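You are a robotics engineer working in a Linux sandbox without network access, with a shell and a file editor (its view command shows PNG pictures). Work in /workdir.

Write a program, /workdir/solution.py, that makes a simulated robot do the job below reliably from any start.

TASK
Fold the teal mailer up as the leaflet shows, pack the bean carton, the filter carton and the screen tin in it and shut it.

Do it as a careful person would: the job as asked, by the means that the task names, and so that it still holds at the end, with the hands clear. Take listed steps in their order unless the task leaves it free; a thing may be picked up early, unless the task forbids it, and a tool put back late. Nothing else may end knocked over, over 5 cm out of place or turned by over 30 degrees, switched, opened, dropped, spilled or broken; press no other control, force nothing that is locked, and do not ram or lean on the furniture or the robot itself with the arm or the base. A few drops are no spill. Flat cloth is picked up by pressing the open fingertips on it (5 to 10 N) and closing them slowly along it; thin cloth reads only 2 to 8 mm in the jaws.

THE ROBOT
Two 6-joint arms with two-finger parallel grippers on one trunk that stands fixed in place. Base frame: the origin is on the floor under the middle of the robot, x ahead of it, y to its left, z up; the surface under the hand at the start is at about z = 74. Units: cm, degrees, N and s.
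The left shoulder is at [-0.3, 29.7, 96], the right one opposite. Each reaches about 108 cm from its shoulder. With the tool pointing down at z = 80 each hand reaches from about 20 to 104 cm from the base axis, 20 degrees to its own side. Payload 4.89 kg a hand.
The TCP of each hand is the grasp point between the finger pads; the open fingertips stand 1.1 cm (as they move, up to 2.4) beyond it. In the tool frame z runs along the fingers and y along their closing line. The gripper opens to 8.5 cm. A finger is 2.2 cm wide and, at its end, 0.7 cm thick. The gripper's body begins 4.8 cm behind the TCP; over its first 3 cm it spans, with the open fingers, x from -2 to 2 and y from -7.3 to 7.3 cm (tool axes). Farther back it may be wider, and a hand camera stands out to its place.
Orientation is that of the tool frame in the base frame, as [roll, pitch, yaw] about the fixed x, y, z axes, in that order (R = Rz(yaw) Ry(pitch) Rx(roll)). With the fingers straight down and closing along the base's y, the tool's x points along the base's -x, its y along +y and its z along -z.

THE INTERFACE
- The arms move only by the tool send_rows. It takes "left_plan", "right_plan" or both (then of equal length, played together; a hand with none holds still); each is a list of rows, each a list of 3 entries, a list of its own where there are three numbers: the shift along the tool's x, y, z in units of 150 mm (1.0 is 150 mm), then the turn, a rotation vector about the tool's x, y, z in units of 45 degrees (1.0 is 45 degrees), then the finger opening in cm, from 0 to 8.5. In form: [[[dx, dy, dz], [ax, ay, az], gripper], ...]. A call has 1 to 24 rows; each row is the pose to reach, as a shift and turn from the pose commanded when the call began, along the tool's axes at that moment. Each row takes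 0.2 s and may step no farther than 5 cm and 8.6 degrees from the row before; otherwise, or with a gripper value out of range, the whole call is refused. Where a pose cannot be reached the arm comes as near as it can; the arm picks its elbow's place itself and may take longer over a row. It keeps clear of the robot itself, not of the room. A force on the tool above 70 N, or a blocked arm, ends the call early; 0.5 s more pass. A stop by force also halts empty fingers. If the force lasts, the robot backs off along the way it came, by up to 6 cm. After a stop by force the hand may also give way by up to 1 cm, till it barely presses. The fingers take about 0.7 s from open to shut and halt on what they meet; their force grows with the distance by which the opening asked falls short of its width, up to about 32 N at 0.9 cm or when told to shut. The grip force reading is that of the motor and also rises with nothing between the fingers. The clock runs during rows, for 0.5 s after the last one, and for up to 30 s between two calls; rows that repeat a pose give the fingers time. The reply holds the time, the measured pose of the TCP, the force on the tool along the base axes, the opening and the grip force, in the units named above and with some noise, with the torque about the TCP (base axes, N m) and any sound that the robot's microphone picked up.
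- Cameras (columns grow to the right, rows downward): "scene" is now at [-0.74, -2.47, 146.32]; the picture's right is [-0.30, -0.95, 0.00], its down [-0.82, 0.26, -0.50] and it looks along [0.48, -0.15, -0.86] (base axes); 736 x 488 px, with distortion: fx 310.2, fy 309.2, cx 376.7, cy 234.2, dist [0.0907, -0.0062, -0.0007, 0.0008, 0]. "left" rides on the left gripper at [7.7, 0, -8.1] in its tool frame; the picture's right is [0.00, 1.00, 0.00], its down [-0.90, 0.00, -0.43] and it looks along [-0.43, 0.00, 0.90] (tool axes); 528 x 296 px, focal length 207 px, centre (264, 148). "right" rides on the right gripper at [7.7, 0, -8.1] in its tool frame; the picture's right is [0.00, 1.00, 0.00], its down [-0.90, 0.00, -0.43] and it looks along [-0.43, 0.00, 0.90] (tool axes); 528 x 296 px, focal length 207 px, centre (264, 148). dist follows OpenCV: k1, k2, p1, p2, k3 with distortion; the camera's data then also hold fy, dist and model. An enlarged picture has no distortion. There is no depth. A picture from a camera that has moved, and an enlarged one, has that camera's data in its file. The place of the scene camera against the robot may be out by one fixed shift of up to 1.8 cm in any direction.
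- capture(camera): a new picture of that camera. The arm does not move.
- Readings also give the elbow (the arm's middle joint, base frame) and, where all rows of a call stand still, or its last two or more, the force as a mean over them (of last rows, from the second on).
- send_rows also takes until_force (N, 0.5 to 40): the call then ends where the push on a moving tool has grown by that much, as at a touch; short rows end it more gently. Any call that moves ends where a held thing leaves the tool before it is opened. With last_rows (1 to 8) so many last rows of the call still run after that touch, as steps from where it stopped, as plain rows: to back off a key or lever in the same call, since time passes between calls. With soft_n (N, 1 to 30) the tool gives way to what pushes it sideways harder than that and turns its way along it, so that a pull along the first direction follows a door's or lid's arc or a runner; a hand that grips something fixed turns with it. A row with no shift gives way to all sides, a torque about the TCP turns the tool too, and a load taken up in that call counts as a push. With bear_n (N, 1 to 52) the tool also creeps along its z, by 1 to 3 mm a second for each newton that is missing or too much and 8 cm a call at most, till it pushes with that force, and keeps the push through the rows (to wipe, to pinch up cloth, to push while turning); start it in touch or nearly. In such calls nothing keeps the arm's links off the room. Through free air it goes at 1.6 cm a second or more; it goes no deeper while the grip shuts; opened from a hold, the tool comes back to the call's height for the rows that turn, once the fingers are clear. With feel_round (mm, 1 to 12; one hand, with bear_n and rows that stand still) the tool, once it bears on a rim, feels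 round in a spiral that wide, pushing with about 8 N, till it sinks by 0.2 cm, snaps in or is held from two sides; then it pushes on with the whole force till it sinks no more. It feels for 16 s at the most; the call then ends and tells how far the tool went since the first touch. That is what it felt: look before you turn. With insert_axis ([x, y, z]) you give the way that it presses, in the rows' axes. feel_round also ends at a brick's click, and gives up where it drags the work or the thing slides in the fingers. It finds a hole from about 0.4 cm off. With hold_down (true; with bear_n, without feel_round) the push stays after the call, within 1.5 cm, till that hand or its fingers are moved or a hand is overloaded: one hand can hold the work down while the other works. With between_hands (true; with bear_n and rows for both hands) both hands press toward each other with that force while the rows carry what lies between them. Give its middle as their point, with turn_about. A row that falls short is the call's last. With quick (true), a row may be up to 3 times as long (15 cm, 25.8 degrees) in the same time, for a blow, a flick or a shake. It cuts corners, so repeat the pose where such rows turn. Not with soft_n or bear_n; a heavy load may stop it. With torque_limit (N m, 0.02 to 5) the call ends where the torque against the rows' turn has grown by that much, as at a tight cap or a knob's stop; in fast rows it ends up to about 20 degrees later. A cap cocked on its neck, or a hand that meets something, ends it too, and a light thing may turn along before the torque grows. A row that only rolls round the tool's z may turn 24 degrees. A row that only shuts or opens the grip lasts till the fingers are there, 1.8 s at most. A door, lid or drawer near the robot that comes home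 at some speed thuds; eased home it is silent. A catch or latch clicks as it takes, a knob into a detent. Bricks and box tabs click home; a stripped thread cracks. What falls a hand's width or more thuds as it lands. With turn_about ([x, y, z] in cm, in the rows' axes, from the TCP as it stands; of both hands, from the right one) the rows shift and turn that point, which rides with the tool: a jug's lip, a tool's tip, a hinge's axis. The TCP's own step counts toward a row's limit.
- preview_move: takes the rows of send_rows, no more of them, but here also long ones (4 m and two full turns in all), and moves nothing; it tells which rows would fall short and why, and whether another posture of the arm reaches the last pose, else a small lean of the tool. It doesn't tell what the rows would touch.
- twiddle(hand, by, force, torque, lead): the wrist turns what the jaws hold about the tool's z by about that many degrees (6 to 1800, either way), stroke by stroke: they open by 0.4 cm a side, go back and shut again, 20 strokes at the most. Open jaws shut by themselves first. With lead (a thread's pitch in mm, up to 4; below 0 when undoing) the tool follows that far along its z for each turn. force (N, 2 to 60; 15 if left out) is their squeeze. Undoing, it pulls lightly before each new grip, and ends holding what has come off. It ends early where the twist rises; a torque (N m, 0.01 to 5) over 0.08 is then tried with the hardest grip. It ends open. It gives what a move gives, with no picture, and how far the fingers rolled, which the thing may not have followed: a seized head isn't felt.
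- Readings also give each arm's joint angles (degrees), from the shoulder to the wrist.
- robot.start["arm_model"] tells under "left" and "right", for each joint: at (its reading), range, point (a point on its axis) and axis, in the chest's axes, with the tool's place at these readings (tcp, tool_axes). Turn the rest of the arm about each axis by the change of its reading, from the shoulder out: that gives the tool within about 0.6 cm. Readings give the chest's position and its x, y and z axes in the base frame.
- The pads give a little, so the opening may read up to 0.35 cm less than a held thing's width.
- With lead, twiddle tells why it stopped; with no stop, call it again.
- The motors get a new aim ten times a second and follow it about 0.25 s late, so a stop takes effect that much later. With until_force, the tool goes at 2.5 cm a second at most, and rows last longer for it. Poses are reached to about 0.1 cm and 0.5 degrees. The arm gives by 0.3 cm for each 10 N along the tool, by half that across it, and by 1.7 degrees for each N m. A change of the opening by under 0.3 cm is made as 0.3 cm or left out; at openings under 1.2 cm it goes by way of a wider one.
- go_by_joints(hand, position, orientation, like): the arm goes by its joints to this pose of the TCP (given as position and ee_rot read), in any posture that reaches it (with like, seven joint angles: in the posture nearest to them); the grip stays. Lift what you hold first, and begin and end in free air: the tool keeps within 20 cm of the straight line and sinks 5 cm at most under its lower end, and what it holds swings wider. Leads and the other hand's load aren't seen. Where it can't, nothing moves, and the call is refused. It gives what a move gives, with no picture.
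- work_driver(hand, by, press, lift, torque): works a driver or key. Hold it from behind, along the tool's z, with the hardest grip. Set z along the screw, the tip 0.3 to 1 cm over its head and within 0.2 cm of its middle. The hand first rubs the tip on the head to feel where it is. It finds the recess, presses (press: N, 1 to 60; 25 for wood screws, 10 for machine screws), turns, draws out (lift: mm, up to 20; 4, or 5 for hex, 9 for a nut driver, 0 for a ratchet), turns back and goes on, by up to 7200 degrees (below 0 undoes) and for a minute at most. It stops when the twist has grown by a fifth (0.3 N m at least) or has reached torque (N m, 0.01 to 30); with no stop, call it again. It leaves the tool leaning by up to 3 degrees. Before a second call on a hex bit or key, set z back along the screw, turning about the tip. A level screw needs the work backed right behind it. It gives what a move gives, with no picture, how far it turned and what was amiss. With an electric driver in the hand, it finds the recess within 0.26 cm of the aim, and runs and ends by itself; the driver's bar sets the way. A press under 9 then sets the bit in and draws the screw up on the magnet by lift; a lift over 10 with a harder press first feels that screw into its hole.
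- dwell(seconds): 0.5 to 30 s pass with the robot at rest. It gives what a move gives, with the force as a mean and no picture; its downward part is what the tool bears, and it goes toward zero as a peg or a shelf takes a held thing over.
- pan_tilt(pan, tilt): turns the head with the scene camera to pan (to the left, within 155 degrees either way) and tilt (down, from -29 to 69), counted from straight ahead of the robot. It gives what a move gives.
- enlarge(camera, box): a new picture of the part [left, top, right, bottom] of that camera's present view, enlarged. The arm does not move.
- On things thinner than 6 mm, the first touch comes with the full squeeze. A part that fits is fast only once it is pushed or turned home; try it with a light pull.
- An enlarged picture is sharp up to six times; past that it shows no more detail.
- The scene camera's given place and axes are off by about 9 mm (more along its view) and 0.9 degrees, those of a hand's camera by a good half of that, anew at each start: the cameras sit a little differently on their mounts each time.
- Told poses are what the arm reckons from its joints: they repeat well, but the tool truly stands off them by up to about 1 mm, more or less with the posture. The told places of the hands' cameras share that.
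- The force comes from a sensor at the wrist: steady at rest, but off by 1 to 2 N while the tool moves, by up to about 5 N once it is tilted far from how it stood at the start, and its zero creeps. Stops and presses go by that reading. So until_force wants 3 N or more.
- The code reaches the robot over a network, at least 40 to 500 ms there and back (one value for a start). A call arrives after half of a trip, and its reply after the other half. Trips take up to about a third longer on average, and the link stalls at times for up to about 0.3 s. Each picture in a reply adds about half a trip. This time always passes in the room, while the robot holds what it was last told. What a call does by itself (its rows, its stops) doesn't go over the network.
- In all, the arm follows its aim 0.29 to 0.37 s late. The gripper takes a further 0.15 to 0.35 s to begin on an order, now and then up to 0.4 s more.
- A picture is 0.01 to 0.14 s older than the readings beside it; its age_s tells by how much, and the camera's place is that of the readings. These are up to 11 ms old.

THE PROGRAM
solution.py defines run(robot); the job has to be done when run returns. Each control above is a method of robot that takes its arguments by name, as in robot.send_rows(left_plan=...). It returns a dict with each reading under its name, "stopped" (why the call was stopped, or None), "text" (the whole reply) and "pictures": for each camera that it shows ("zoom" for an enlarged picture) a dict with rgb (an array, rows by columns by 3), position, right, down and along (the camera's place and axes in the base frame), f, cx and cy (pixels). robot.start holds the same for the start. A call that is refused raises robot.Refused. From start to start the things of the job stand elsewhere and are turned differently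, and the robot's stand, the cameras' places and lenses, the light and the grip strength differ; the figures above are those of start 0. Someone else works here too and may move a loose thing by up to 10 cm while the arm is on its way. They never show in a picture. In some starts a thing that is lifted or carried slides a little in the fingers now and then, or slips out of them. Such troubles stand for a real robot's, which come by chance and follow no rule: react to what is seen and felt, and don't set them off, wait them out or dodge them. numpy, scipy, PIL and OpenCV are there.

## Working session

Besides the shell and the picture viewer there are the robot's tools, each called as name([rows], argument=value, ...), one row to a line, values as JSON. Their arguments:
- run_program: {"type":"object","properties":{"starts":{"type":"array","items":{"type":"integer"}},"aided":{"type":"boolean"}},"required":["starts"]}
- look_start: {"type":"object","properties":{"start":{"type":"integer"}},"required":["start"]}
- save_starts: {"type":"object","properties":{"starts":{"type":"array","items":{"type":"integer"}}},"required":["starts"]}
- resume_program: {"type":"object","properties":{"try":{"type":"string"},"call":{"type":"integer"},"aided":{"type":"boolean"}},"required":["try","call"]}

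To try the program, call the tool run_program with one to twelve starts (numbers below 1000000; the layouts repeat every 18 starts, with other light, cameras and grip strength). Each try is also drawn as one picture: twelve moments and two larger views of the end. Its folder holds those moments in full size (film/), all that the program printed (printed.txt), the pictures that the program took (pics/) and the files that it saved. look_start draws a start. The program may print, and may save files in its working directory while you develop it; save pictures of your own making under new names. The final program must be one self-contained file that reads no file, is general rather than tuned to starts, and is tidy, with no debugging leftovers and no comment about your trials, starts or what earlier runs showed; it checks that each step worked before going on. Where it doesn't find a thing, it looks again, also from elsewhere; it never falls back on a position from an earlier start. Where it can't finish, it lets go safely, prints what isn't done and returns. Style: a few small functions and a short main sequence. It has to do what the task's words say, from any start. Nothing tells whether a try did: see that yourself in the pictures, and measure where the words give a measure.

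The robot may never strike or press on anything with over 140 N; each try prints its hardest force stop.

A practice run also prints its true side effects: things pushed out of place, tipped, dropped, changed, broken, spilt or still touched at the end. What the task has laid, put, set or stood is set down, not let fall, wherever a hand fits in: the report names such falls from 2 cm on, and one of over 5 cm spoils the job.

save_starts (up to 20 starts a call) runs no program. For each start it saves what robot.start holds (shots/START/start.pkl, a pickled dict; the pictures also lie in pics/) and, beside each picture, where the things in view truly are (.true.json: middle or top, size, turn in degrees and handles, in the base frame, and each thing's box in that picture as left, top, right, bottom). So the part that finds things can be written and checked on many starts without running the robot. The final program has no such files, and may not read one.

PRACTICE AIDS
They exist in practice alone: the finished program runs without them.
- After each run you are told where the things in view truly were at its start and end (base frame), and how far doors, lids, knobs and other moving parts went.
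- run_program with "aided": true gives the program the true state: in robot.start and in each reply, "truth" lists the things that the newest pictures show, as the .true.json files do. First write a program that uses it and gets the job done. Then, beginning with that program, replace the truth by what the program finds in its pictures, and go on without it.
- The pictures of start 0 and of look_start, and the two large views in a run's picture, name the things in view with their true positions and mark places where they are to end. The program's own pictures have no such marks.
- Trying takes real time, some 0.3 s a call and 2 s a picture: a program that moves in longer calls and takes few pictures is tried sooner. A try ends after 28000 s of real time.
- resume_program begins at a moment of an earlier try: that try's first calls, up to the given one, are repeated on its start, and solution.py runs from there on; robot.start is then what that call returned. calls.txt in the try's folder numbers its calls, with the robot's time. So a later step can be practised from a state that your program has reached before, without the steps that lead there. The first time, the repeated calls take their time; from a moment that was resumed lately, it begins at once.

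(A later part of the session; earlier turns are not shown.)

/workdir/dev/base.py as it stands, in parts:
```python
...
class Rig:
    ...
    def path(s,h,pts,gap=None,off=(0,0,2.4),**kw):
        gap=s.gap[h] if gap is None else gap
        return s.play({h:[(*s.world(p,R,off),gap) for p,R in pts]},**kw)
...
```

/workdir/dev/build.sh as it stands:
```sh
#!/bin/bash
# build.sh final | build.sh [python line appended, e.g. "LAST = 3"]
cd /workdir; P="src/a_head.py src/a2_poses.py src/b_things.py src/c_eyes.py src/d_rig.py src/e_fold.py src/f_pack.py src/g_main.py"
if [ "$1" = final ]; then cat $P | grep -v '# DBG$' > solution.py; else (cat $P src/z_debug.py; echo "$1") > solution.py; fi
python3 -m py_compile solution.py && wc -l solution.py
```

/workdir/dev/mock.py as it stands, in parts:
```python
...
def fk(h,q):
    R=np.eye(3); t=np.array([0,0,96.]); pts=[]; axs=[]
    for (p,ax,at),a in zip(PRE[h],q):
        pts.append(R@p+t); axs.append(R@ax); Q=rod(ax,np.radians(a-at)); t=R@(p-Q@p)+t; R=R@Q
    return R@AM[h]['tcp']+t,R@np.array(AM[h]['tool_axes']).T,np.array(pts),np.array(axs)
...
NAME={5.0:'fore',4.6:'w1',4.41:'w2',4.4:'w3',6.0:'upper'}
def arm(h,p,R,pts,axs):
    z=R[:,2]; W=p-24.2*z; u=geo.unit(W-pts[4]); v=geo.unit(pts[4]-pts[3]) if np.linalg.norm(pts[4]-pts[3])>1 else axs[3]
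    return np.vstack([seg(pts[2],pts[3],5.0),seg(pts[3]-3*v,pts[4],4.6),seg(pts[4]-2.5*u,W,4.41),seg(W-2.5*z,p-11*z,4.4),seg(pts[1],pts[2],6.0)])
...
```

```bash
cd /workdir; cut -c1-260 runs/037_start14/log.txt | grep -v STATE | head -80; echo; cut -c1-420 runs/037_start4/log.txt | grep -v STATE | head -36
```

```text
# 0 == survey () |  @[45.3, 11.8, 74.1] 5 t0
1 t0 survey:408 capture scene  |  @[45.3, 11.8, 74.1] 5 t0
2 t0 survey:413 enlarge scene  |  @[45.3, 11.8, 74.1] 5 t0
3 t9 survey:416 l [ 2.04 17.01 29.97] F[-0.3  0.3 -0.2] g8.51 r [  2.01 -17.    30.03] F[ 0.1 -0.4 -0.1] g8.51  |  @[45.3, 11.8, 74.1] 5 t0
4 t9 survey:417 capture left  |  @[45.3, 11.8, 74.1] 5 t0
5 t9 survey:417 capture right  |  @[45.3, 11.8, 74.1] 5 t0
6 t13 survey:416 l [10.01 17.02 30.02] F[-0.4 -0.1 -0.3] g8.51 r [  9.99 -17.02  30.06] F[-0.6  0.2 -0.2] g8.51  |  @[45.3, 11.8, 74.1] 5 t0
7 t13 survey:417 capture left  |  @[45.3, 11.8, 74.1] 5 t0
8 t13 survey:417 capture right  |  @[45.3, 11.8, 74.1] 5 t0
# 8 survey [45.35 11.8  74.    5.6 ] seen 846 each [166, 161, 161, 170, 188] mounts {'scene': array([-0.05, -0.22,  2.54, -0.22, -0.08,  1.19]), 'left': array([-0.31, -0.54,  0.38, -0.05,  0.32, -0.71]), 'right': array([ 0.27,  0.1 ,  0.26, -0.06,  0.36, -0.34
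# 8 == fold_front () |  @[45.3, 11.8, 74.1] 5 t0
9 t18 come_over:437 l [ 9.71  2.93 15.39] F[-0.1  0.1 -0.5] g8.51 r [  2.05 -19.08  28.01] F[0.7 0.1 0.3] g6.05  |  @[45.3, 11.8, 74.1] 5 t0
10 t18 find_mailer:428 enlarge scene  |  @[45.3, 11.8, 74.1] 5 t0
11 t18 find_mailer:428 capture left  |  @[45.3, 11.8, 74.1] 5 t0
12 t18 find_mailer:428 capture right  |  @[45.3, 11.8, 74.1] 5 t0
# 12 mailer [45.29 11.81 74.01  5.59] seen 474 each [(array([ 0.05, -0.01,  0.01]), 188), (array([-0.01, -0.03, -0.03]), 128), (array([-0.04,  0.04,  0.01]), 160)] |  @[45.3, 11.8, 74.1] 5 t0
13 t21 pin_floor:476 l [1.64 3.01 2.1 ] F[-0.4  0.  -0.1] g8.51  |  @[45.3, 11.8, 74.1] 5 t0
14 t23 pin_floor:477 l [1.67 3.04 0.89] F[ 0.2 -0.7  0.5] g8.51 TOUCH |  @[45.3, 11.8, 74.1] 5 t0
15 t25 pin_floor:478 l [1.54 2.99 0.81] F[ 9.6  0.3 30.1] g8.61  |  @[45.2, 11.8, 74.1] 5 t0
16 t29 get_under:503 r [-15.3   -5.17   0.71] F[ 0.   0.  -0.1] g4.99  |  @[45.2, 11.8, 74.1] 5 t0
17 t30 get_under:504 r [-15.28  -5.2   -0.59] F[ 0.2 -0.3  0.4] g4.99  |  @[45.2, 11.8, 74.1] 5 t0
18 t31 get_under:507 r [-15.34  -5.2   -0.01] F[ 0.1 -0.4 -0.5] g5.04  |  @[45.2, 11.8, 74.1] 5 t0
19 t33 lean_on:491 r [-14.57  -5.2   -0.01] F[-0.8  0.3 -0.7] g5.04 TOUCH |  @[45.2, 11.8, 74.1] 5 t0
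20 t34 lean_on:492 r [-14.55  -5.22  -0.01] F[-6.4  0.9  0.4] g5.04  |  @[45.2, 11.8, 74.1] 5 t0
21 t35 lean_on:495 r [-14.54  -5.2   -0.01] F[-7.6 -1.5  1.1] g4.99  |  @[45.2, 11.8, 74.1] 5 t0
# 21 edge offset [-0.15  0.01 -0.02] |  @[45.2, 11.8, 74.1] 5 t0
22 t36 get_under:518 r [-14.28  -5.19   2.01] F[-9.8 -0.5 -1.5] g4.99  | fw=16 @[45.2, 11.8, 74.1] 5 t0
23 t39 get_under:519 r [-14.08  -5.34   0.92] F[-7.5 -2.8 -1.4] g4.99  | fw=15 @[45.2, 11.8, 74.1] 6 t0
24 t42 fold_front:538 r [-7.14 -5.31  5.56] F[-4.4  0.9 -0.4] g5.04  | fw=89 @[45.3, 11.8, 74.1] 6 t0
25 t44 crease:527 r [-2.32 -5.25  3.27] F[-10.6  -0.5  12.9] g5.15  | fw=144 lfe=-16 rfe=-16 @[45.3, 11.8, 74.1] 6 t0
26 t53 crease:529 dwell   | fw=146 lfe=-27 rfe=-27 @[45.3, 11.8, 74.1] 6 t0
27 t56 fold_front:540 r [-8.59 -5.34 19.34] F[-0.6  0.2  0. ] g5.04  | fw=86 lfe=-12 rfe=-12 @[45.3, 11.8, 74.1] 6 t0
28 t57 unpin_floor:482 l [0.81 3.07 3.14] F[-0.1  0.1 -1.1] g8.51  | fw=86 lfe=-12 rfe=-12 @[45.1, 11.7, 74.1] 6 t0
29 t58 unpin_floor:484 l [ 0.89  3.05 13.29] F[ 0.7 -0.6 -0.6] g8.51  | fw=86 lfe=-12 rfe=-12 @[45.1, 11.7, 74.1] 6 t0
# 29 == fold_back () | fw=86 lfe=-12 rfe=-12 @[45.1, 11.7, 74.1] 6 t0
30 t61 come_over:437 l [ 2.1  18.95 28.06] F[-0.1  0.   0.2] g6.05 r [-5.63 -0.01 17.21] F[-0.7 -0.   0.5] g7.04  | fw=86 lfe=-12 rfe=-12 @[45.1, 11.7, 74.1] 6 t0
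31 t61 find_mailer:428 enlarge scene  | fw=86 lfe=-12 rfe=-12 @[45.1, 11.7, 74.1] 6 t0
32 t61 find_mailer:428 capture left  | fw=86 lfe=-12 rfe=-12 @[45.1, 11.7, 74.1] 6 t0
33 t61 find_mailer:428 capture right  | fw=86 lfe=-12 rfe=-12 @[45.1, 11.7, 74.1] 6 t0
# 33 mailer [45.22 11.79 74.02  6.31] seen 343 each [(array([-0.03, -0.08,  0.06]), 82), (array([-0.03, -0.  , -0.06]), 140), (array([0.07, 0.11, 0.06]), 122)] | fw=86 lfe=-12 rfe=-12 @[45.1, 11.7, 74.1] 6 t0
34 t65 pin_floor:476 r [-2.17  0.    1.81] F[-0.   0.5  0.7] g7.01  | fw=86 lfe=-12 rfe=-12 @[45.1, 11.7, 74.1] 6 t0
35 t66 pin_floor:477 r [-2.18  0.06  0.57] F[0.4 0.5 1.3] g7.04 TOUCH | fw=86 lfe=-12 rfe=-12 @[45.1, 11.7, 74.1] 6 t0
36 t69 pin_floor:478 r [-2.15  0.07  0.46] F[-10.9  -1.5  29.1] g7.36  | fw=86 lfe=-12 rfe=-12 @[45.1, 11.7, 74.1] 6 t0
37 t73 get_under:503 l [24.63 12.74  0.8 ] F[-0.2 -0.2  0.1] g3.23  | fw=86 lfe=-12 rfe=-12 @[45.2, 11.7, 74.1] 6 t0
38 t74 get_under:504 l [24.51 12.74 -0.01] F[-0.6  0.2  0.3] g3.23 TOUCH | fw=86 lfe=-12 rfe=-12 @[45.2, 11.7, 74.1] 6 t0
39 t75 get_under:505 l [24.56 12.82  0.02] F[-0.1 -0.1 -0.5] g3.23  | fw=86 lfe=-12 rfe=-12 @[45.2, 11.7, 74.1] 6 t0
40 t76 lean_on:491 l [23.9  12.52  0.07] F[1.  1.3 0.6] g3.2 TOUCH | fw=86 lfe=-12 rfe=-12 @[45.2, 11.7, 74.1] 6 t0
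41 t78 lean_on:492 l [23.89 12.5   0.04] F[ 6.8  1.9 -0.1] g3.23  | fw=86 lfe=-12 rfe=-12 @[45.2, 11.7, 74.1] 6 t0
42 t78 lean_on:495 l [23.89 12.5   0.04] F[ 6.9  2.1 -0.7] g3.23  | fw=86 lfe=-12 rfe=-12 @[45.2, 11.7, 74.1] 6 t0
# 42 edge offset [0.11 0.1  0.07] | fw=86 lfe=-12 rfe=-12 @[45.2, 11.7, 74.1] 6 t0
43 t80 get_under:518 l [23.72 12.47  2.24] F[ 5.7  2.5 -0.7] g3.2  | bw=5 fw=86 lfe=-12 l=4 rfe=-12 @[45.2, 11.7, 74.1] 6 t0
44 t83 get_under:519 l [23.64 12.56  1.05] F[ 6.2  5.1 -0.6] g3.23  | bw=2 fw=86 lfe=-12 llw=7 l=4 rfe=-12 @[45.2, 11.8, 74.1] 6 t0
45 t86 fold_back:554 l [ 4.5  11.29 14.69] F[ 2.3  0.5 -1.1] g3.23  | bw=91 fw=86 lfe=-12 llw=3 l=16 rfe=-12 @[45.2, 11.7, 74.1] 6 t0
46 t90 fold_back:555 dwell   | bw=91 fw=86 lfe=-12 llw=3 l=15 rfe=-12 @[45.2, 11.7, 74.1] 6 t0
47 t92 fold_back:556 l [18.88 11.78  9.32] F[ 0.7 -0.2 -1.5] g3.23  | bw=42 fw=86 lfe=-12 l=7 rfe=-12 @[45.2, 11.8, 74.1] 6 t0
48 t97 fold_back:557 l [6.69 5.08 5.9 ] F[ 2.  -0.4 -1.7] g0.0  | bw=88 fw=86 lfe=-12 l=7 rfe=-12 @[45.0, 11.3, 74.1] 2 t0
49 t99 crease:527 l [1.56 5.09 4.02] F[ 8.4  1.  15.3] g0.0  | bw=137 fw=86 lbe=-3 lfe=-12 l=-62 rbe=-3 rfe=-12 @[44.7, 11.3, 74.1] 5 t0
50 t109 crease:529 dwell   | bw=139 fw=86 lbe=-8 lfe=-12 l=-66 rbe=-8 rfe=-12 @[44.7, 11.3, 74.1] 5 t0
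51 t114 fold_back:559 l [ 2.08 24.17 19.98] F[-0.2 -0.3 -0.3] g6.08  | bw=73 fw=86 lfe=-12 l=-32 rfe=-12 @[44.8, 11.3, 74.1] 5 t0
52 t114 unpin_floor:482 r [-1.6  -0.06  1.33] F[ 0.2 -0.  -0.5] g7.52  | bw=73 fw=86 lfe=-12 l=-32 rfe=-12 @[44.8, 11.3, 74.1] 5 t0 !! ['stopped in row 1 (right hand): the held thing left the tool; the commanded pose is now the measured one']
53 t115 unpin_floor:482 r [-2.18  0.08  3.89] F[-0.2 -0.1  0.4] g7.04  | bw=73 fw=86 lfe=-12 l=-32 rfe=-12 @[44.8, 11.3, 74.1] 5 t0
54 t117 unpin_floor:484 r [-2.17  0.08 13.83] F[0.2 0.3 0. ] g7.04  | bw=73 fw=86 lfe=-12 l=-32 rfe=-12 @[44.8, 11.3, 74.1] 5 t0
# 54 == slide_into_reach () | bw=73 fw=86 lfe=-12 l=-32 rfe=-12 @[44.8, 11.3, 74.1] 5 t0
# 54 END | bw=73 fw=86 lfe=-12 l=-32 rfe=-12 @[44.8, 11.3, 74.1] 5 t0

# 0 == survey () |  @[34.3, 27.3, 74.1] -25 t0
1 t0 survey:408 capture scene  |  @[34.3, 27.3, 74.1] -25 t0
2 t0 survey:413 enlarge scene  |  @[34.3, 27.3, 74.1] -25 t0
3 t10 survey:416 l [ 2.02 16.98 29.99] F[0.5 0.1 0.4] g8.51 r [  2.   -17.06  30.  ] F[ 1.2  0.1 -0.8] g8.51  |  @[34.3, 27.3, 74.1] -25 t0
4 t10 survey:417 capture left  |  @[34.3, 27.3, 74.1] -25 t0
5 t10 survey:417 capture right  |  @[34.3, 27.3, 74.1] -25 t0
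6 t14 survey:416 l [10.03 17.01 30.02] F[-0.4 -0.3  0.5] g8.51 r [ 10.03 -16.92  29.97] F[-0.1 -0.3  0.3] g8.51  |  @[34.3, 27.3, 74.1] -25 t0
7 t14 survey:417 capture left  |  @[34.3, 27.3, 74.1] -25 t0
8 t14 survey:417 capture right  |  @[34.3, 27.3, 74.1] -25 t0
# 8 survey [ 34.5   27.31  74.   -24.89] seen 758 each [152, 107, 172, 152, 188] mounts {'scene': array([ 0.6 , -0.11,  0.56, -0.48,  0.21,  0.07]), 'left': array([-0.27, -0.25, -0.09,  0.19,  0.2 , -0.8 ]), 'right': array([-0.04,  0.33,  1.66, -0.1 , -0.2 ,  0.22])} |  @[34.3, 27.3, 74.1] -25 t0
# 8 == fold_front () |  @[34.3, 27.3, 74.1] -25 t0
9 t20 come_over:437 l [ 9.6   3.   15.45] F[0.3 0.7 1.3] g8.51 r [  2.02 -18.97  28.05] F[ 0.4 -0.2  0.6] g6.04  |  @[34.3, 27.3, 74.1] -25 t0
10 t20 find_mailer:428 enlarge scene  |  @[34.3, 27.3, 74.1] -25 t0
11 t20 find_mailer:428 capture left  |  @[34.3, 27.3, 74.1] -25 t0
12 t20 find_mailer:428 capture right  |  @[34.3, 27.3, 74.1] -25 t0
# 12 mailer [ 34.49  27.28  73.95 -24.87] seen 419 each [(array([ 0.03,  0.03, -0.04]), 168), (array([-0.01, -0.06, -0.03]), 127), (array([-0.08, -0.  ,  0.07]), 121)] |  @[34.3, 27.3, 74.1] -25 t0
13 t25 pin_floor:476 l [1.58 2.96 2.1 ] F[0.3 0.3 1.2] g8.51  |  @[34.3, 27.3, 74.1] -25 t0
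14 t26 pin_floor:477 l [1.6  3.01 0.93] F[0.9 0.1 2.6] g8.51 TOUCH |  @[34.3, 27.3, 74.1] -25 t0
15 t29 pin_floor:478 l [1.55 3.01 0.87] F[10.9 -0.8 28.6] g8.55  |  @[34.3, 27.3, 74.1] -25 t0
16 t30 get_under:503 r [ -1.52 -16.21  24.7 ] F[ 0.7 -0.2  0.8] g5.05  |  @[34.3, 27.3, 74.1] -25 t0
17 t32 get_under:504 r [ -1.46 -16.24  23.41] F[ 0.1 -0.5  1.3] g5.02  |  @[34.3, 27.3, 74.1] -25 t0
18 t34 get_under:507 r [-9.67 -9.62  9.36] F[ 0.5 -0.6  0.4] g5.05  |  @[34.3, 27.3, 74.1] -25 t0
19 t36 lean_on:491 r [-7.94 -9.57  9.39] F[-0.2 -0.6 -0.1] g5.05  |  @[34.3, 27.3, 74.1] -25 t0
20 t37 lean_on:492 r [-7.6  -9.58  9.38] F[-0.3  0.3  0.1] g5.05  |  @[34.3, 27.3, 74.1] -25 t0
21 t38 lean_on:491 r [-6.67 -9.56  9.34] F[-0.4 -0.5  0.4] g5.05  |  @[34.3, 27.4, 74.1] -25 t0
22 t40 lean_on:492 r [-6.4  -9.57  9.34] F[ 0.1 -0.9 -0.1] g5.05  |  @[34.3, 27.4, 74.1] -25 t0
23 t41 fold_front:538 r [-10.82  -6.85   4.26] F[ 0.6 -0.3  0.6] g5.05  |  @[34.3, 27.4, 74.1] -25 t0
24 t42 crease:527 r [-10.82  -6.85   4.28] F[ 0.8 -0.2  0.5] g5.05  |  @[34.3, 27.4, 74.1] -25 t0
# 24 MISSED the front wall did not come up |  @[34.3, 27.4, 74.1] -25 t0
25 t43 let_go:398 l [1.48 3.03 0.87] F[ 9.3 -0.  29. ] g8.55  |  @[34.3, 27.4, 74.1] -25 t0
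26 t45 let_go:399 l [6.07 2.97 7.3 ] F[0.1 0.2 0.7] g8.51  |  @[34.3, 27.4, 74.1] -25 t0
27 t46 let_go:398 r [-10.85  -6.83   4.75] F[ 0.8 -0.5  0.8] g7.11  |  @[34.3, 27.4, 74.1] -25 t0
28 t48 let_go:399 r [-10.98  -6.81   6.03] F[-0.1  0.7  0.2] g7.11  |  @[34.3, 27.4, 74.1] -25 t0
29 t49 stand_clear:394 l [5.57 3.28 7.05] F[0.8 0.  0.6] g6.04 r [-9.97 -7.78  7.42] F[-0.5  0.6  0.1] g6.04  |  @[34.3, 27.4, 74.1] -25 t0
# 29 == fold_front () |  @[34.3, 27.4, 74.1] -25 t0
30 t52 come_over:437 l [ 9.56  3.02 15.47] F[0.1 0.7 0.4] g8.51 r [  2.02 -19.05  28.05] F[ 0.6 -0.3  0.3] g6.04  |  @[34.3, 27.4, 74.1] -25 t0
```

```bash
cd /workdir; ls runs/037_start4; sed -n 14,26p runs/037_start4/calls.txt | cut -c1-400; cat dev/geo.py; grep -n "def fold_back" -A32 dev/ops.py
```

```text
calls.txt
film
film.png
log.txt
pics
printed.txt
solution.py
14 26.4 s send_rows
15 28.9 s send_rows
16 30.4 s send_rows
17 31.9 s send_rows
18 34.2 s send_rows
19 35.9 s send_rows
20 37.0 s send_rows
21 38.4 s send_rows
22 39.5 s send_rows
23 41.0 s send_rows
24 42.1 s send_rows
25 43.3 s send_rows
26 44.8 s send_rows
import pickle,json,sys
sys.path.insert(0,'/workdir/dev')
from lib import *
from PIL import Image, ImageDraw
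def mirror(p): return [(x,-y) for x,y in p]
def sym(p): return p+mirror(p)[::-1]
EAR=[(6.2,9.5),(12.9,9.5),(12.8,12.3),(11.3,14.8),(6.2,14.8)]
WING=[(13.5,8.7),(23.9,8.7),(21.6,14.8),(18.3,14.9),(16.6,14),(15.4,12.85),(14.4,11.6),(13.7,10)]
# name: parent, hinge point, outward, outline
P={'floor':(None,(0,0),X,sym([(-5.9,9.8),(5.9,9.8)])),'fw':('floor',(-5.9,0),-X,sym([(-5.9,9.5),(-13.1,9.5)])),'bw':('floor',(5.9,0),X,sym([(5.9,9.5),(13.2,9.5)])),
   'l':('bw',(13.2,0),X,sym([(13.2,8.7),(24.67,8.7)])),'tf':('l',(24.67,0),X,sym([(24.67,8),(30,8),(31.1,6.5)]))}
for n,s in (('l',1),('r',-1)):
    f=(lambda p:p) if s>0 else mirror
    P[n+'fe']=('fw',(0,9.5*s),s*Y,f([(-x,y) for x,y in EAR])); P[n+'be']=('bw',(0,9.5*s),s*Y,f(EAR)); P[n+'lw']=('l',(0,8.7*s),s*Y,f(WING))
    P[n+'ow']=('floor',(0,9.8*s),s*Y,f([(-6,9.8),(6,9.8),(6,17.14),(-6,17.14)]))
    P[n+'wt']=(n+'ow',(0,17.14*s),s*Y,f([(-5.55,17.14),(5.55,17.14),(5.55,17.8),(-5.55,17.8)]))
    P[n+'iw']=(n+'wt',(0,17.8*s),s*Y,f([(-5.55,17.8),(5.55,17.8),(5.25,24.7),(-5.25,24.7)]))
def frames(A):
    T={'floor':(np.eye(3),np.zeros(3))}
    for n,(p,h,u,_) in P.items():
        if p:
            R=turn(np.cross(u,Z),A.get(n,0)); H=vec(*h,0.15); Rp,tp=T[p]; T[n]=(Rp@R,Rp@(H-R@H)+tp)
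    return T
def plates(A): return {n:np.array([R@vec(x,y,0.15)+t for x,y in P[n][3]]) for n,(R,t) in frames(A).items()}
def box(x0,x1,y0,y1,z0,z1): return np.array([[x,y,z] for x in (x0,x1) for y in (y0,y1) for z in (z0,z1)],float)
def link(a,b,w,r):
    a,b=np.array(a),np.array(b); d=(b-a)/np.linalg.norm(b-a); n=np.array([-d[1],d[0]])
    return np.array([[x,*(e+s*r*n)] for x in (-w,w) for e in (a-.4*d,b+.4*d) for s in (-1,1)])
def gripper(gap):
    t=reach(gap); h=gap/2; th=np.radians(-7.4+45.8*(1-gap/8.5)); D=(3.06+3.18*np.cos(th),-8.35+3.18*np.sin(th)); J=(h+2.55,t-5.1)
    one={'pad':box(-1.1,1.1,h,h+.8,t-3.75,t),'fol':box(-1.1,1.1,h+.8,h+1.5,t-5,t-.7),'heel':link((h+1.2,t-4.3),J,1.35,.6),'spr':link((1.32,-7.75),(h+.75,t-4.45),1.95,.6),'cpl':link(D,J,1.1,.6),'drv':link((3.06,-8.35),D,.9,.6)}
    G={k+s:v*vec(1,m,1) for k,v in one.items() for s,m in (('+',1),('-',-1))}
    G.update(palm=box(-2,2,-3,3,-9,-4.8),base=box(-3.6,3.6,-3.6,3.6,-28,-8.6),small=box(-5.7,-3.5,-2,2,-11.5,-7.5),cam=box(3.5,9.2,-2.1,2.1,-11,-7.3))
    return G
def fill(c,step=.35):
    o=c[0]; e=[c[4]-o,c[2]-o,c[1]-o]; g=np.meshgrid(*[np.linspace(0,1,int(np.linalg.norm(v)/step)+2) for v in e],indexing='ij')
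    m=np.zeros(g[0].shape,bool)
    for a in g: m|=(a==0)|(a==1)
    return o+sum(a[m][:,None]*v for a,v in zip(g,e))
_c={}
def cloud(k):
    g=round(k[2],1)
    if g not in _c: _c[g]={n:fill(c,.7 if n=='base' else .3) for n,c in gripper(g).items()}
    return {n:c@k[1].T+k[0] for n,c in _c[g].items()}
def pdist(q,poly):
    poly=np.array(poly); a=poly; b=np.roll(poly,-1,0); e=b-a; d=q[:,None,:2]-a
    t=np.clip((d*e).sum(-1)/(e*e).sum(-1),0,1); D=np.linalg.norm(d-t[...,None]*e,axis=-1).min(1)
    cr=e[:,0]*d[...,1]-e[:,1]*d[...,0]; D[(cr>=0).all(1)|(cr<=0).all(1)]=0
    return np.hypot(D,q[:,2]-0.15)-0.15
def near(k,A,lim=0.8,other=None):
    out=[]; C=cloud(k)
    for n,(R,t) in frames(A).items():
        d=[(pdist((c-t)@R,P[n][3]).min(),g) for g,c in C.items()]
        out+=[f'{n}/{g}:{v:.1f}' for v,g in sorted(d)[:3] if v<lim]
    z=min((c[:,2].min(),g) for g,c in C.items())
    if z[0]<1.5: out.append(f'table/{z[1]}:{z[0]:.1f}')
    if other is not None:
        from scipy.spatial import cKDTree
        O=cloud(other); T=cKDTree(np.vstack(list(O.values()))); d=min((T.query(c[::3])[0].min(),g) for g,c in C.items()); out.append(f'other/{d[1]}:{d[0]:.1f}')
    return ' '.join(out)
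def hull_faces(c): return [c[list(f)] for f in ((0,1,3,2),(4,5,7,6),(0,1,5,4),(2,3,7,6),(0,2,6,4),(1,3,7,5))]
def draw(A,keys,views=((-60,25),(0,0),(90,0),(0,90)),size=360,scale=8.5,c=(0,0,9)):
    im=Image.new('RGB',(size*len(views),size),'white'); d=ImageDraw.Draw(im,'RGBA')
    F=[(p,(20,140,130,150)) for p in plates(A).values()]
    for k,col in zip(keys,((200,60,60,90),(60,60,200,90))):
        F+=[(f@k[1].T+k[0],col) for b in gripper(k[2]).values() for f in hull_faces(b)]
    for i,(az,el) in enumerate(views):
        v=turn(Z,az)@turn(Y,el)@X; r=turn(Z,az)@-Y; u=np.cross(r,v)
        for f,col in sorted(F,key=lambda f:-(f[0].mean(0)@v)):
            q=f-vec(*c); d.polygon([(np.clip(size/2+scale*p@r,0,size)+size*i,size/2-scale*p@u) for p in q],fill=col,outline=(0,0,0,160))
    return im
def sheet(ims,out):
    W=Image.new('RGB',(ims[0].width,sum(i.height for i in ims)))
    for n,i in enumerate(ims): W.paste(i,(0,n*i.height))
    W.save(out)
# arm
S0=pickle.load(open('/workdir/shots/0/start.pkl','rb')); AM=S0['arm_model']; IDX=[0,1,3,4,5,6]
def fk(h,q):
    m=AM[h]; R=np.eye(3); t=vec(0,0,96); pts=[]; axs=[]
    for j,a in zip(IDX,q):
        p=np.array(m['point'][j]); ax=np.array(m['axis'][j]); pts.append(R@p+t); axs.append(R@unit(ax))
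        Q=turn(ax,a-m['at'][j]); t=R@(p-Q@p)+t; R=R@Q
    return R@m['tcp']+t,R@np.array(m['tool_axes']).T,np.array(pts),np.array(axs)
def ik(h,p,R,q=None):
    q=np.array([AM[h]['at'][j] for j in IDX]) if q is None else q.copy()
    for _ in range(200):
        c,C,pts,axs=fk(h,q); e=np.r_[(p-c)/30,Rot.from_matrix(R@C.T).as_rotvec()]
        n=np.linalg.norm(e)
        if n<1e-3: break
        J=np.vstack([np.cross(axs,c-pts).T/30,axs.T]); q+=np.degrees(np.linalg.solve(J.T@J+1e-3*np.eye(6),J.T@e*min(1,.2/n)))
    return q,n<1e-2
def layouts():
    out=[]
    for n in range(18):
        t=json.load(open(f'/workdir/shots/{n}/pics/000_scene.true.json')); t=t['things'] if isinstance(t,dict) else t
        m=[th for th in t if th['name']=='teal mailer'][0]; out.append((vec(*m['centre'][:2],74),turn(Z,m['yaw']+90)))
    return out
def reachable(h,k,name=''):
    rows=[]
    for n,(O,F) in enumerate(layouts()):
        q,ok=ik(h,O+F@k[0],F@k[1]); q[5]=(q[5]+180)%360-180; rows.append([*q,ok,np.linalg.norm((O+F@k[0]-24.2*(F@k[1])[:,2])[:2]-AM[h]['point'][0][:2])])
    r=np.array(rows); rg=np.array([AM[h]['range'][j] for j in IDX])
    bad=[n for n in range(18) if not r[n,6] or (r[n,:6]<rg[:,0]+3).any() or (r[n,:6]>rg[:,1]-3).any()]
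    print(f'{name:22s}',h[0],' '.join(f'{a:.0f}..{b:.0f}' for a,b in zip(r[:,:6].min(0),r[:,:6].max(0))),f'wrist r {r[:,7].min():.0f}({r[:,7].argmin()})..{r[:,7].max():.0f}','BAD' if bad else '',*bad)
65:def fold_back(g):
66-    g.play({'left': [key((25, 13, 16), DOWN, 3.2)], 'right': [key((-3, 0, 16), lean(-X, 14), 7)]})
67-    press_down(g, 'right', floor_hold_b())
68-    f = lid_flap(); get_under(g, 'left', f, 7.5, 7.5)
69-    for aa in ((12, 18, 25), (32, 40, 50), (60, 70, 80, 90, 100)):
70-        g.go('left', *[f.pose(a, a + min(22, 1.5 * (a - 7.5)), 1.6, inset=0.1) for a in aa]); g.log(f'a {aa[-1]}', 'left')
71-    g.last = g.r.dwell(seconds=3)
72-    g.go('left', *[f.pose(a, a + 22, 1.6) for a in (85, 70, 55, 42)]); g.log('rest', 'left')
73-    k = back_push(45)
74-    g.go('left', key((22, 14, 8), lean(X, 35, Y - X), 0), (k[0] + vec(4, 0, -0.5), *k[1:]), k)
75-    g.go('left', *[back_push(a) for a in (55, 65, 75, 90, 100, 110, 120, 130, 140, 150)])
76-    g.last = g.r.dwell(seconds=9); g.log('top', 'left')
77-    g.go('left', *[back_push(a) for a in (135, 120, 105, 90, 70)]); g.shift('left', (8, 0, 0)); g.log('rest', 'left')
78-    g.shift('left', (0, 22, 0)); lift_off(g, 'right'); g.go('left', key((5, 30, 20), DOWN, 4.5))
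79-def swung(k, point, axis, deg):
80-    Q = turn(axis, deg); point = vec(*point)
81-    return point + Q @ (k[0] - point), Q @ k[1], k[2]
82-def on_lid(k, wall, lid): return swung(swung(k, (13.2, 0, 0.15), -Y, lid), (5.9, 0, 0.15), -Y, wall)
83-def lid_push(s, wall, lid): return on_lid(lid_flap(s).pose(0, wall + lid + 25, 2.0), wall, lid)
84-def prop_lid(g, h):
85-    s = SIDE[h]; k = lid_push(s, 64, -38)
86-    g.go(h, key((0, 22 * s, 22), DOWN, 3.2), (k[0] + vec(0, 9 * s, 8), *k[1:]), (k[0] + vec(0, 7 * s, 0), *k[1:]), k); g.log('behind', h)
87-    g.go(h, *[lid_push(s, *a) for a in ((72, -30), (80, -25), (86, -20), (92, -12))], step=1.5); g.log('propped', h)
88-def clamp(g, h):
89-    k = clamp_pose(SIDE[h], 4.0); g.go(h, (k[0] - 9 * k[1][:, 2], *k[1:]), k); g.go(h, clamp_pose(SIDE[h])); g.shift(h, 0 * Z); g.log('clamp', h)
90-def unclamp(g, h):
91-    g.shift(h, 0 * Z, gap=4.0); g.shift(h, -9 * g.now(h)[1][:, 2])
92-def fold_ears(g, h):
93-    s = SIDE[h]
94-    for k in (1, -1):
95-        k0 = ear_push(s, k, -26)
96-        g.go(h, (k0[0] + vec(0, 6 * s, 10), *k0[1:]), (k0[0] + vec(0, 4 * s, 1), *k0[1:]), k0)
97-        g.go(h, *[ear_push(s, k, e) for e in (0, 15, 30, 45, 60, 75, 90, 105, 120, 135, 155)])
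```

View /workdir/runs/037_start4/film.png

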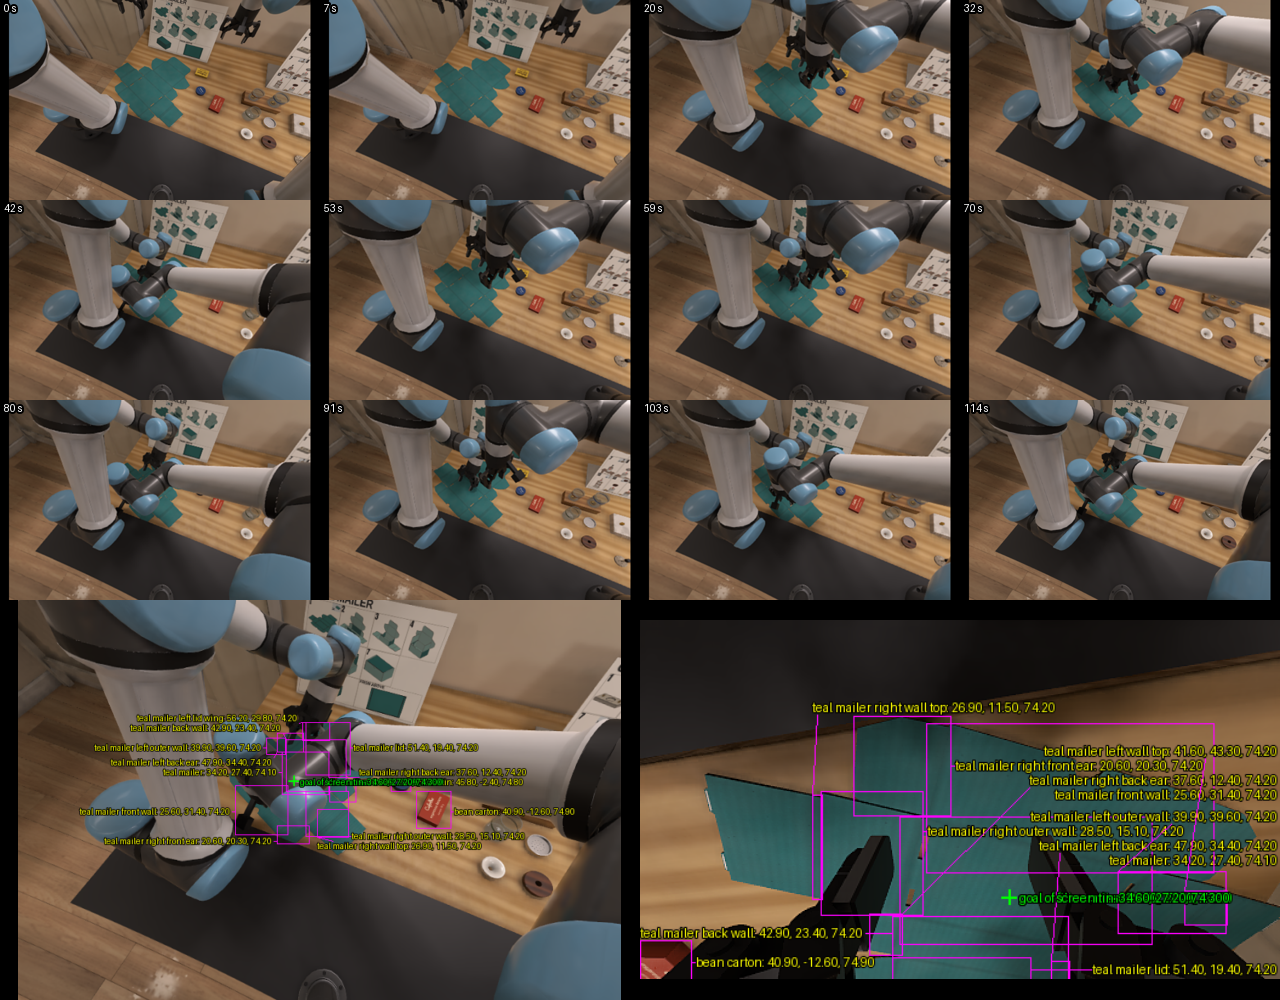

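```bash
cd /workdir; dev/build.sh "
def run(robot):
    rig = Rig(robot); rig.place = vec(34.49, 27.28, 74, -24.87)
    print(robot.start['text'])
    def pv(name, hand, keys):
        rows = [rig.row(hand, rig.to_base(k)) for k in keys]
        print(name, robot.preview_move(**{hand + '_plan': rows})['text'])
    beside = FRONT_EDGE.pose(0, 0, inset=-0.8, yaw=4, on=1)
    pv('approach', 'right', [moved(beside, 12 * Z), moved(beside, 0.7 * Z)])
    pv('approach2', 'right', [tips_at((-15, -25, 12), DOWN, 5), moved(beside, 12 * Z), moved(beside, 0.7 * Z)])
    rig.go('right', moved(beside, 12 * Z), moved(beside, 0.7 * Z))
    print(rig.last['text'])
"
```

```text
956 solution.py
```

resume_program(try="037_start4", call=15)

```text
start 4: the program ran to its end; ended at 31 s after 3 calls; force stops 0; side effects: gift box is still touched; picture: runs/038_start4/film.png
truly, at the start (base frame, cm): teal mailer middle [34.3, 27.3, 74.1], turned -115.0 degrees; bean carton middle [40.9, -12.6, 74.9], turned -8.0 degrees; teal mailer inside top [34.7, 27.2, 74.3], turned -115.0 degrees; filter carton middle [58.6, 0.2, 74.8], turned 89.0 degrees; screen tin middle [45.8, -2.4, 74.8], turned -130.0 degrees; brew glass middle [50.1, -28.5, 79.0], turned -90.0 degrees; teal mailer tuck flap middle [59.7, 15.5, 74.1], turned to -0.0 degrees (shut 90.0, open 0.0); teal mailer right lid wing middle [46.7, 9.0, 74.1], turned to 0.0 degrees (shut 90.0, open 0.0); teal mailer left back ear middle [48.0, 34.4, 74.1], turned to 0.0 degrees (shut 90.0, open 0.0); mailer leaflet middle [77.7, 20.3, 87.3], turned -90.0 degrees; teal mailer left lid wing middle [56.3, 29.7, 74.1], turned to 0.0 degrees (shut 90.0, open 0.0); teal mailer left wall top middle [41.7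, 43.2, 74.1], turned to 0.0 degrees (shut 90.0, open 0.0); teal mailer left outer wall middle [40.0, 39.6, 74.1], turned to -0.0 degrees (shut 90.0, open 0.0); teal mailer left inner wall middle [43.4, 46.7, 74.1], turned to 0.0 degrees (shut 90.0, open 0.0); glass rack middle [50.1, -33.1, 75.7], turned -90.0 degrees; teal mailer back wall middle [43.0, 23.3, 74.1], turned to -0.0 degrees (shut 90.0, open 0.0)
truly, at the end (base frame, cm): teal mailer middle [34.3, 27.3, 74.1], turned -115.0 degrees; bean carton middle [40.9, -12.6, 74.9], turned -8.0 degrees; teal mailer inside top [34.7, 27.2, 74.3], turned -115.0 degrees; filter carton middle [58.6, 0.2, 74.8], turned 89.0 degrees; screen tin middle [45.8, -2.4, 74.8], turned -130.0 degrees; teal mailer back wall middle [43.0, 23.3, 74.1], turned to 0.0 degrees (shut 90.0, open 0.0); teal mailer left outer wall middle [40.0, 39.6, 74.1], turned to 0.0 degrees (shut 90.0, open 0.0); teal mailer left back ear middle [48.0, 34.4, 74.1], turned to 0.0 degrees (shut 90.0, open 0.0); teal mailer front wall middle [25.7, 31.4, 74.2], turned to 0.0 degrees (shut 90.0, open 0.0); teal mailer left wall top middle [41.7, 43.2, 74.2], turned to -0.0 degrees (shut 90.0, open 0.0); teal mailer left front ear middle [30.9, 42.3, 74.2], turned to 0.0 degrees (shut 90.0, open 0.0); teal mailer right outer wall middle [28.6, 15.1, 74.1], turned to 0.0 degrees (shut 90.0, open 0.0); teal mailer right back ear middle [37.7, 12.4, 74.2], turned to 0.0 degrees (shut 90.0, open 0.0); teal mailer lid middle [51.5, 19.3, 74.2], turned to -0.0 degrees (shut 90.0, open 0.0); teal mailer left inner wall middle [43.4, 46.7, 74.2], turned to -0.0 degrees (shut 90.0, open 0.0); teal mailer left lid wing middle [56.3, 29.7, 74.2], turned to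 0.0 degrees (shut 90.0, open 0.0)
truly, parts that move: teal mailer tuck flap turns from 90 (shut) to 0 (open) degrees: -0 at the start, -0 to -0 on the way, -0 at the end; teal mailer right lid wing turns from 90 (shut) to 0 (open) degrees: 0 at the start, 0 to 0 on the way, 0 at the end; teal mailer left back ear turns from 90 (shut) to 0 (open) degrees: 0 at the start, 0 to 0 on the way, 0 at the end; teal mailer left lid wing turns from 90 (shut) to 0 (open) degrees: 0 at the start, 0 to 0 on the way, 0 at the end; teal mailer left wall top turns from 90 (shut) to 0 (open) degrees: 0 at the start, 0 to 0 on the way, -0 at the end; teal mailer left outer wall turns from 90 (shut) to 0 (open) degrees: -0 at the start, -0 to -0 on the way, 0 at the end; teal mailer left inner wall turns from 90 (shut) to 0 (open) degrees: 0 at the start, 0 to 0 on the way, -0 at the end; teal mailer back wall turns from 90 (shut) to 0 (open) degrees: -0 at the start, -0 to -0 on the way, 0 at the end
time: 28.9
left_position: [37.73, 29.09, 75.73]
left_ee_rot: [-180.0, -34.3, 155.2]
left_wrist_force: [9.6, -5.3, 28.6]
left_mean force: [8.3, -4.26, 24.66]
left_still pressing with: 30
left_wrist_torque: [-0.2, -0.35, 0.03]
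left_finger_gap: 8.55
left_gripper_force: 0.9
left_joint angles: [6.6, 24.2, 0.0, 124.8, 116.1, 100.1, -15.2]
left_elbow: [23.19, 39.29, 134.8]
right_position: [28.34, 9.24, 103.94]
right_ee_rot: [179.9, -0.1, -114.9]
right_wrist_force: [0.8, -0.1, 0.2]
right_mean force: [0.42, -0.31, 0.16]
right_wrist_torque: [0.02, 0.12, 0.01]
right_finger_gap: 6.04
right_gripper_force: 0.1
right_joint angles: [52.5, 8.7, 0.0, 95.9, 104.4, 89.9, -12.5]
right_elbow: [9.31, -36.5, 138.01]
left joints allow a turn about the tool's z of: [160.0, -190.0]
chest position: [-0.01, -0.03, 96.0]
chest axes: [[1.0, 0.0, 0.0001], [0.0, 1.0, 0.0004], [-0.0001, -0.0004, 1.0]]
head pan, tilt: [21.9, 61.2]
approach right hand would fall short: row 1, 2 (row 1: the arm would meet the other arm; short by 21.7 cm and 75.0 degrees; no clear posture reaches the last pose from here)
approach2 right hand would fall short: row 2, 3 (row 2: the arm would meet the other arm; short by 15.9 cm and 3.0 degrees; no clear posture reaches the last pose from here)
time: 31.0
left_position: [37.72, 29.1, 75.73]
left_ee_rot: [-180.0, -34.3, 155.2]
left_wrist_force: [9.4, -5.4, 28.5]
left_still pressing with: 30
left_wrist_torque: [-0.17, -0.33, 0.02]
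left_finger_gap: 8.55
left_gripper_force: 1.3
left_joint angles: [6.6, 24.2, 0.0, 124.8, 116.1, 100.1, -15.2]
left_elbow: [23.19, 39.29, 134.8]
right_position: [26.33, 13.21, 100.78]
right_ee_rot: [179.9, -0.2, -133.9]
right_wrist_force: [0.8, -0.7, 0.3]
right_wrist_torque: [0.11, 0.11, 0.02]
right_finger_gap: 5.05
right_gripper_force: 0.1
right_joint angles: [56.6, 13.8, 0.0, 94.4, 108.0, 89.9, 10.5]
right_elbow: [11.01, -33.11, 137.33]
right hand out of reach, approached as far as the arm can: row 3 (row 3: the arm would meet the other arm; short by 0.8 cm and 3.0 degrees)
right joints allow a turn about the tool's z of: [160.0, -180.0]
chest position: [-0.02, -0.03, 96.0]
chest axes: [[1.0, 0.0, 0.0002], [0.0, 1.0, 0.0004], [-0.0002, -0.0004, 1.0]]
head pan, tilt: [21.9, 61.2]
```

```bash
cd /workdir; cat > /tmp/a1.py <<'E'
import sys; sys.path.insert(0,'/workdir/dev')
from mock import *
for h in AM:
    print(h, AM[h]['at'], AM[h]['range']); print(np.array(AM[h]['point'])); print(np.array(AM[h]['axis']).round(2)*10); print(AM[h]['tcp'])
ql=np.array([6.6,24.2,124.8,116.1,100.1,-15.2]); qr=np.array([56.6,13.8,94.4,108.0,89.9,10.5])
L=fk('left',ql); R=fk('right',qr); print(L[0],L[2],R[0],R[2])
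a,b=arm('left',*L),arm('right',*R)
dd=(np.linalg.norm(a[:,None,:3]-b[None,:,:3],axis=-1)-a[:,None,3]-b[None,:,3])
for ra in NAME:
    print(NAME[ra],[(NAME[rb],round(dd[a[:,3]==ra][:,b[:,3]==rb].min(),1)) for rb in NAME])
E
dev/build.sh final; python3 /tmp/a1.py
```

```text
900 solution.py
left [27.35, 21.56, 0.0, 84.67, 106.25, 89.99, 27.36] [[-170.0, 170.0], [-95.0, 112.0], [0.0, 0.0], [2.0, 164.0], [-66.0, 273.0], [-170.0, 170.0], [-175.0, 175.0]]
[[ 6.  42.   0. ]
 [-0.3 29.7  0. ]
 [-0.3 29.7  0. ]
 [19.6 34.2 39.5]
 [53.  16.9 28.6]
 [47.1  5.6 28.6]
 [56.   1.  18.6]]
[[  0.    0.  -10. ]
 [  4.6   8.9   0. ]
 [  0.    0.    0. ]
 [  4.6   8.9   0. ]
 [ -4.6  -8.9   0. ]
 [  8.9  -4.6   0. ]
 [ -0.    0.   10. ]]
[56.04, 1.03, 4.37]
right [-24.07, -6.47, 0.0, 116.04, 109.48, 90.05, -24.11] [[-170.0, 170.0], [-95.0, 112.0], [0.0, 0.0], [2.0, 164.0], [-66.0, 273.0], [-170.0, 170.0], [-175.0, 175.0]]
[[  6.  -42.    0. ]
 [ 11.6 -29.4   0. ]
 [ 11.6 -29.4   0. ]
 [  1.9 -39.4  42.2]
 [ 35.6 -54.5  29.1]
 [ 40.8 -42.9  29.1]
 [ 49.9 -47.   19.1]]
[[  0.    0.   10. ]
 [  4.1   9.1   0. ]
 [  0.    0.    0. ]
 [  4.1   9.1   0. ]
 [ -4.1  -9.1   0. ]
 [ -9.1   4.1   0. ]
 [ -0.   -0.  -10. ]]
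[49.9, -46.96, 4.88]
[37.8 29.1 75.7] [[  6.   42.   96. ]
 [  4.4  28.3  96. ]
 [ 23.2  39.3 134.8]
 [ 43.3  37.  101.2]
 [ 41.8  24.4 101.2]
 [ 45.   25.8  87.5]] [ 26.3  13.2 100.8] [[  6.  -42.   96. ]
 [ -5.5 -34.4  96. ]
 [ 11.  -33.1 137.3]
 [ 31.5  -2.1 125. ]
 [ 20.9   4.9 125. ]
 [ 26.4  13.3 115. ]]
fore [('fore', np.float64(30.6)), ('w1', np.float64(25.0)), ('w2', np.float64(16.1)), ('w3', np.float64(16.1)), ('upper', np.float64(62.5))]
w1 [('fore', np.float64(27.5)), ('w1', np.float64(27.4)), ('w2', np.float64(21.5)), ('w3', np.float64(12.8)), ('upper', np.float64(61.1))]
w2 [('fore', np.float64(26.4)), ('w1', np.float64(26.0)), ('w2', np.float64(19.7)), ('w3', np.float64(11.0)), ('upper', np.float64(60.1))]
w3 [('fore', np.float64(32.5)), ('w1', np.float64(32.8)), ('w2', np.float64(29.4)), ('w3', np.float64(21.5)), ('upper', np.float64(66.6))]
upper [('fore', np.float64(29.5)), ('w1', np.float64(20.4)), ('w2', np.float64(14.1)), ('w3', np.float64(13.7)), ('upper', np.float64(51.2))]
```

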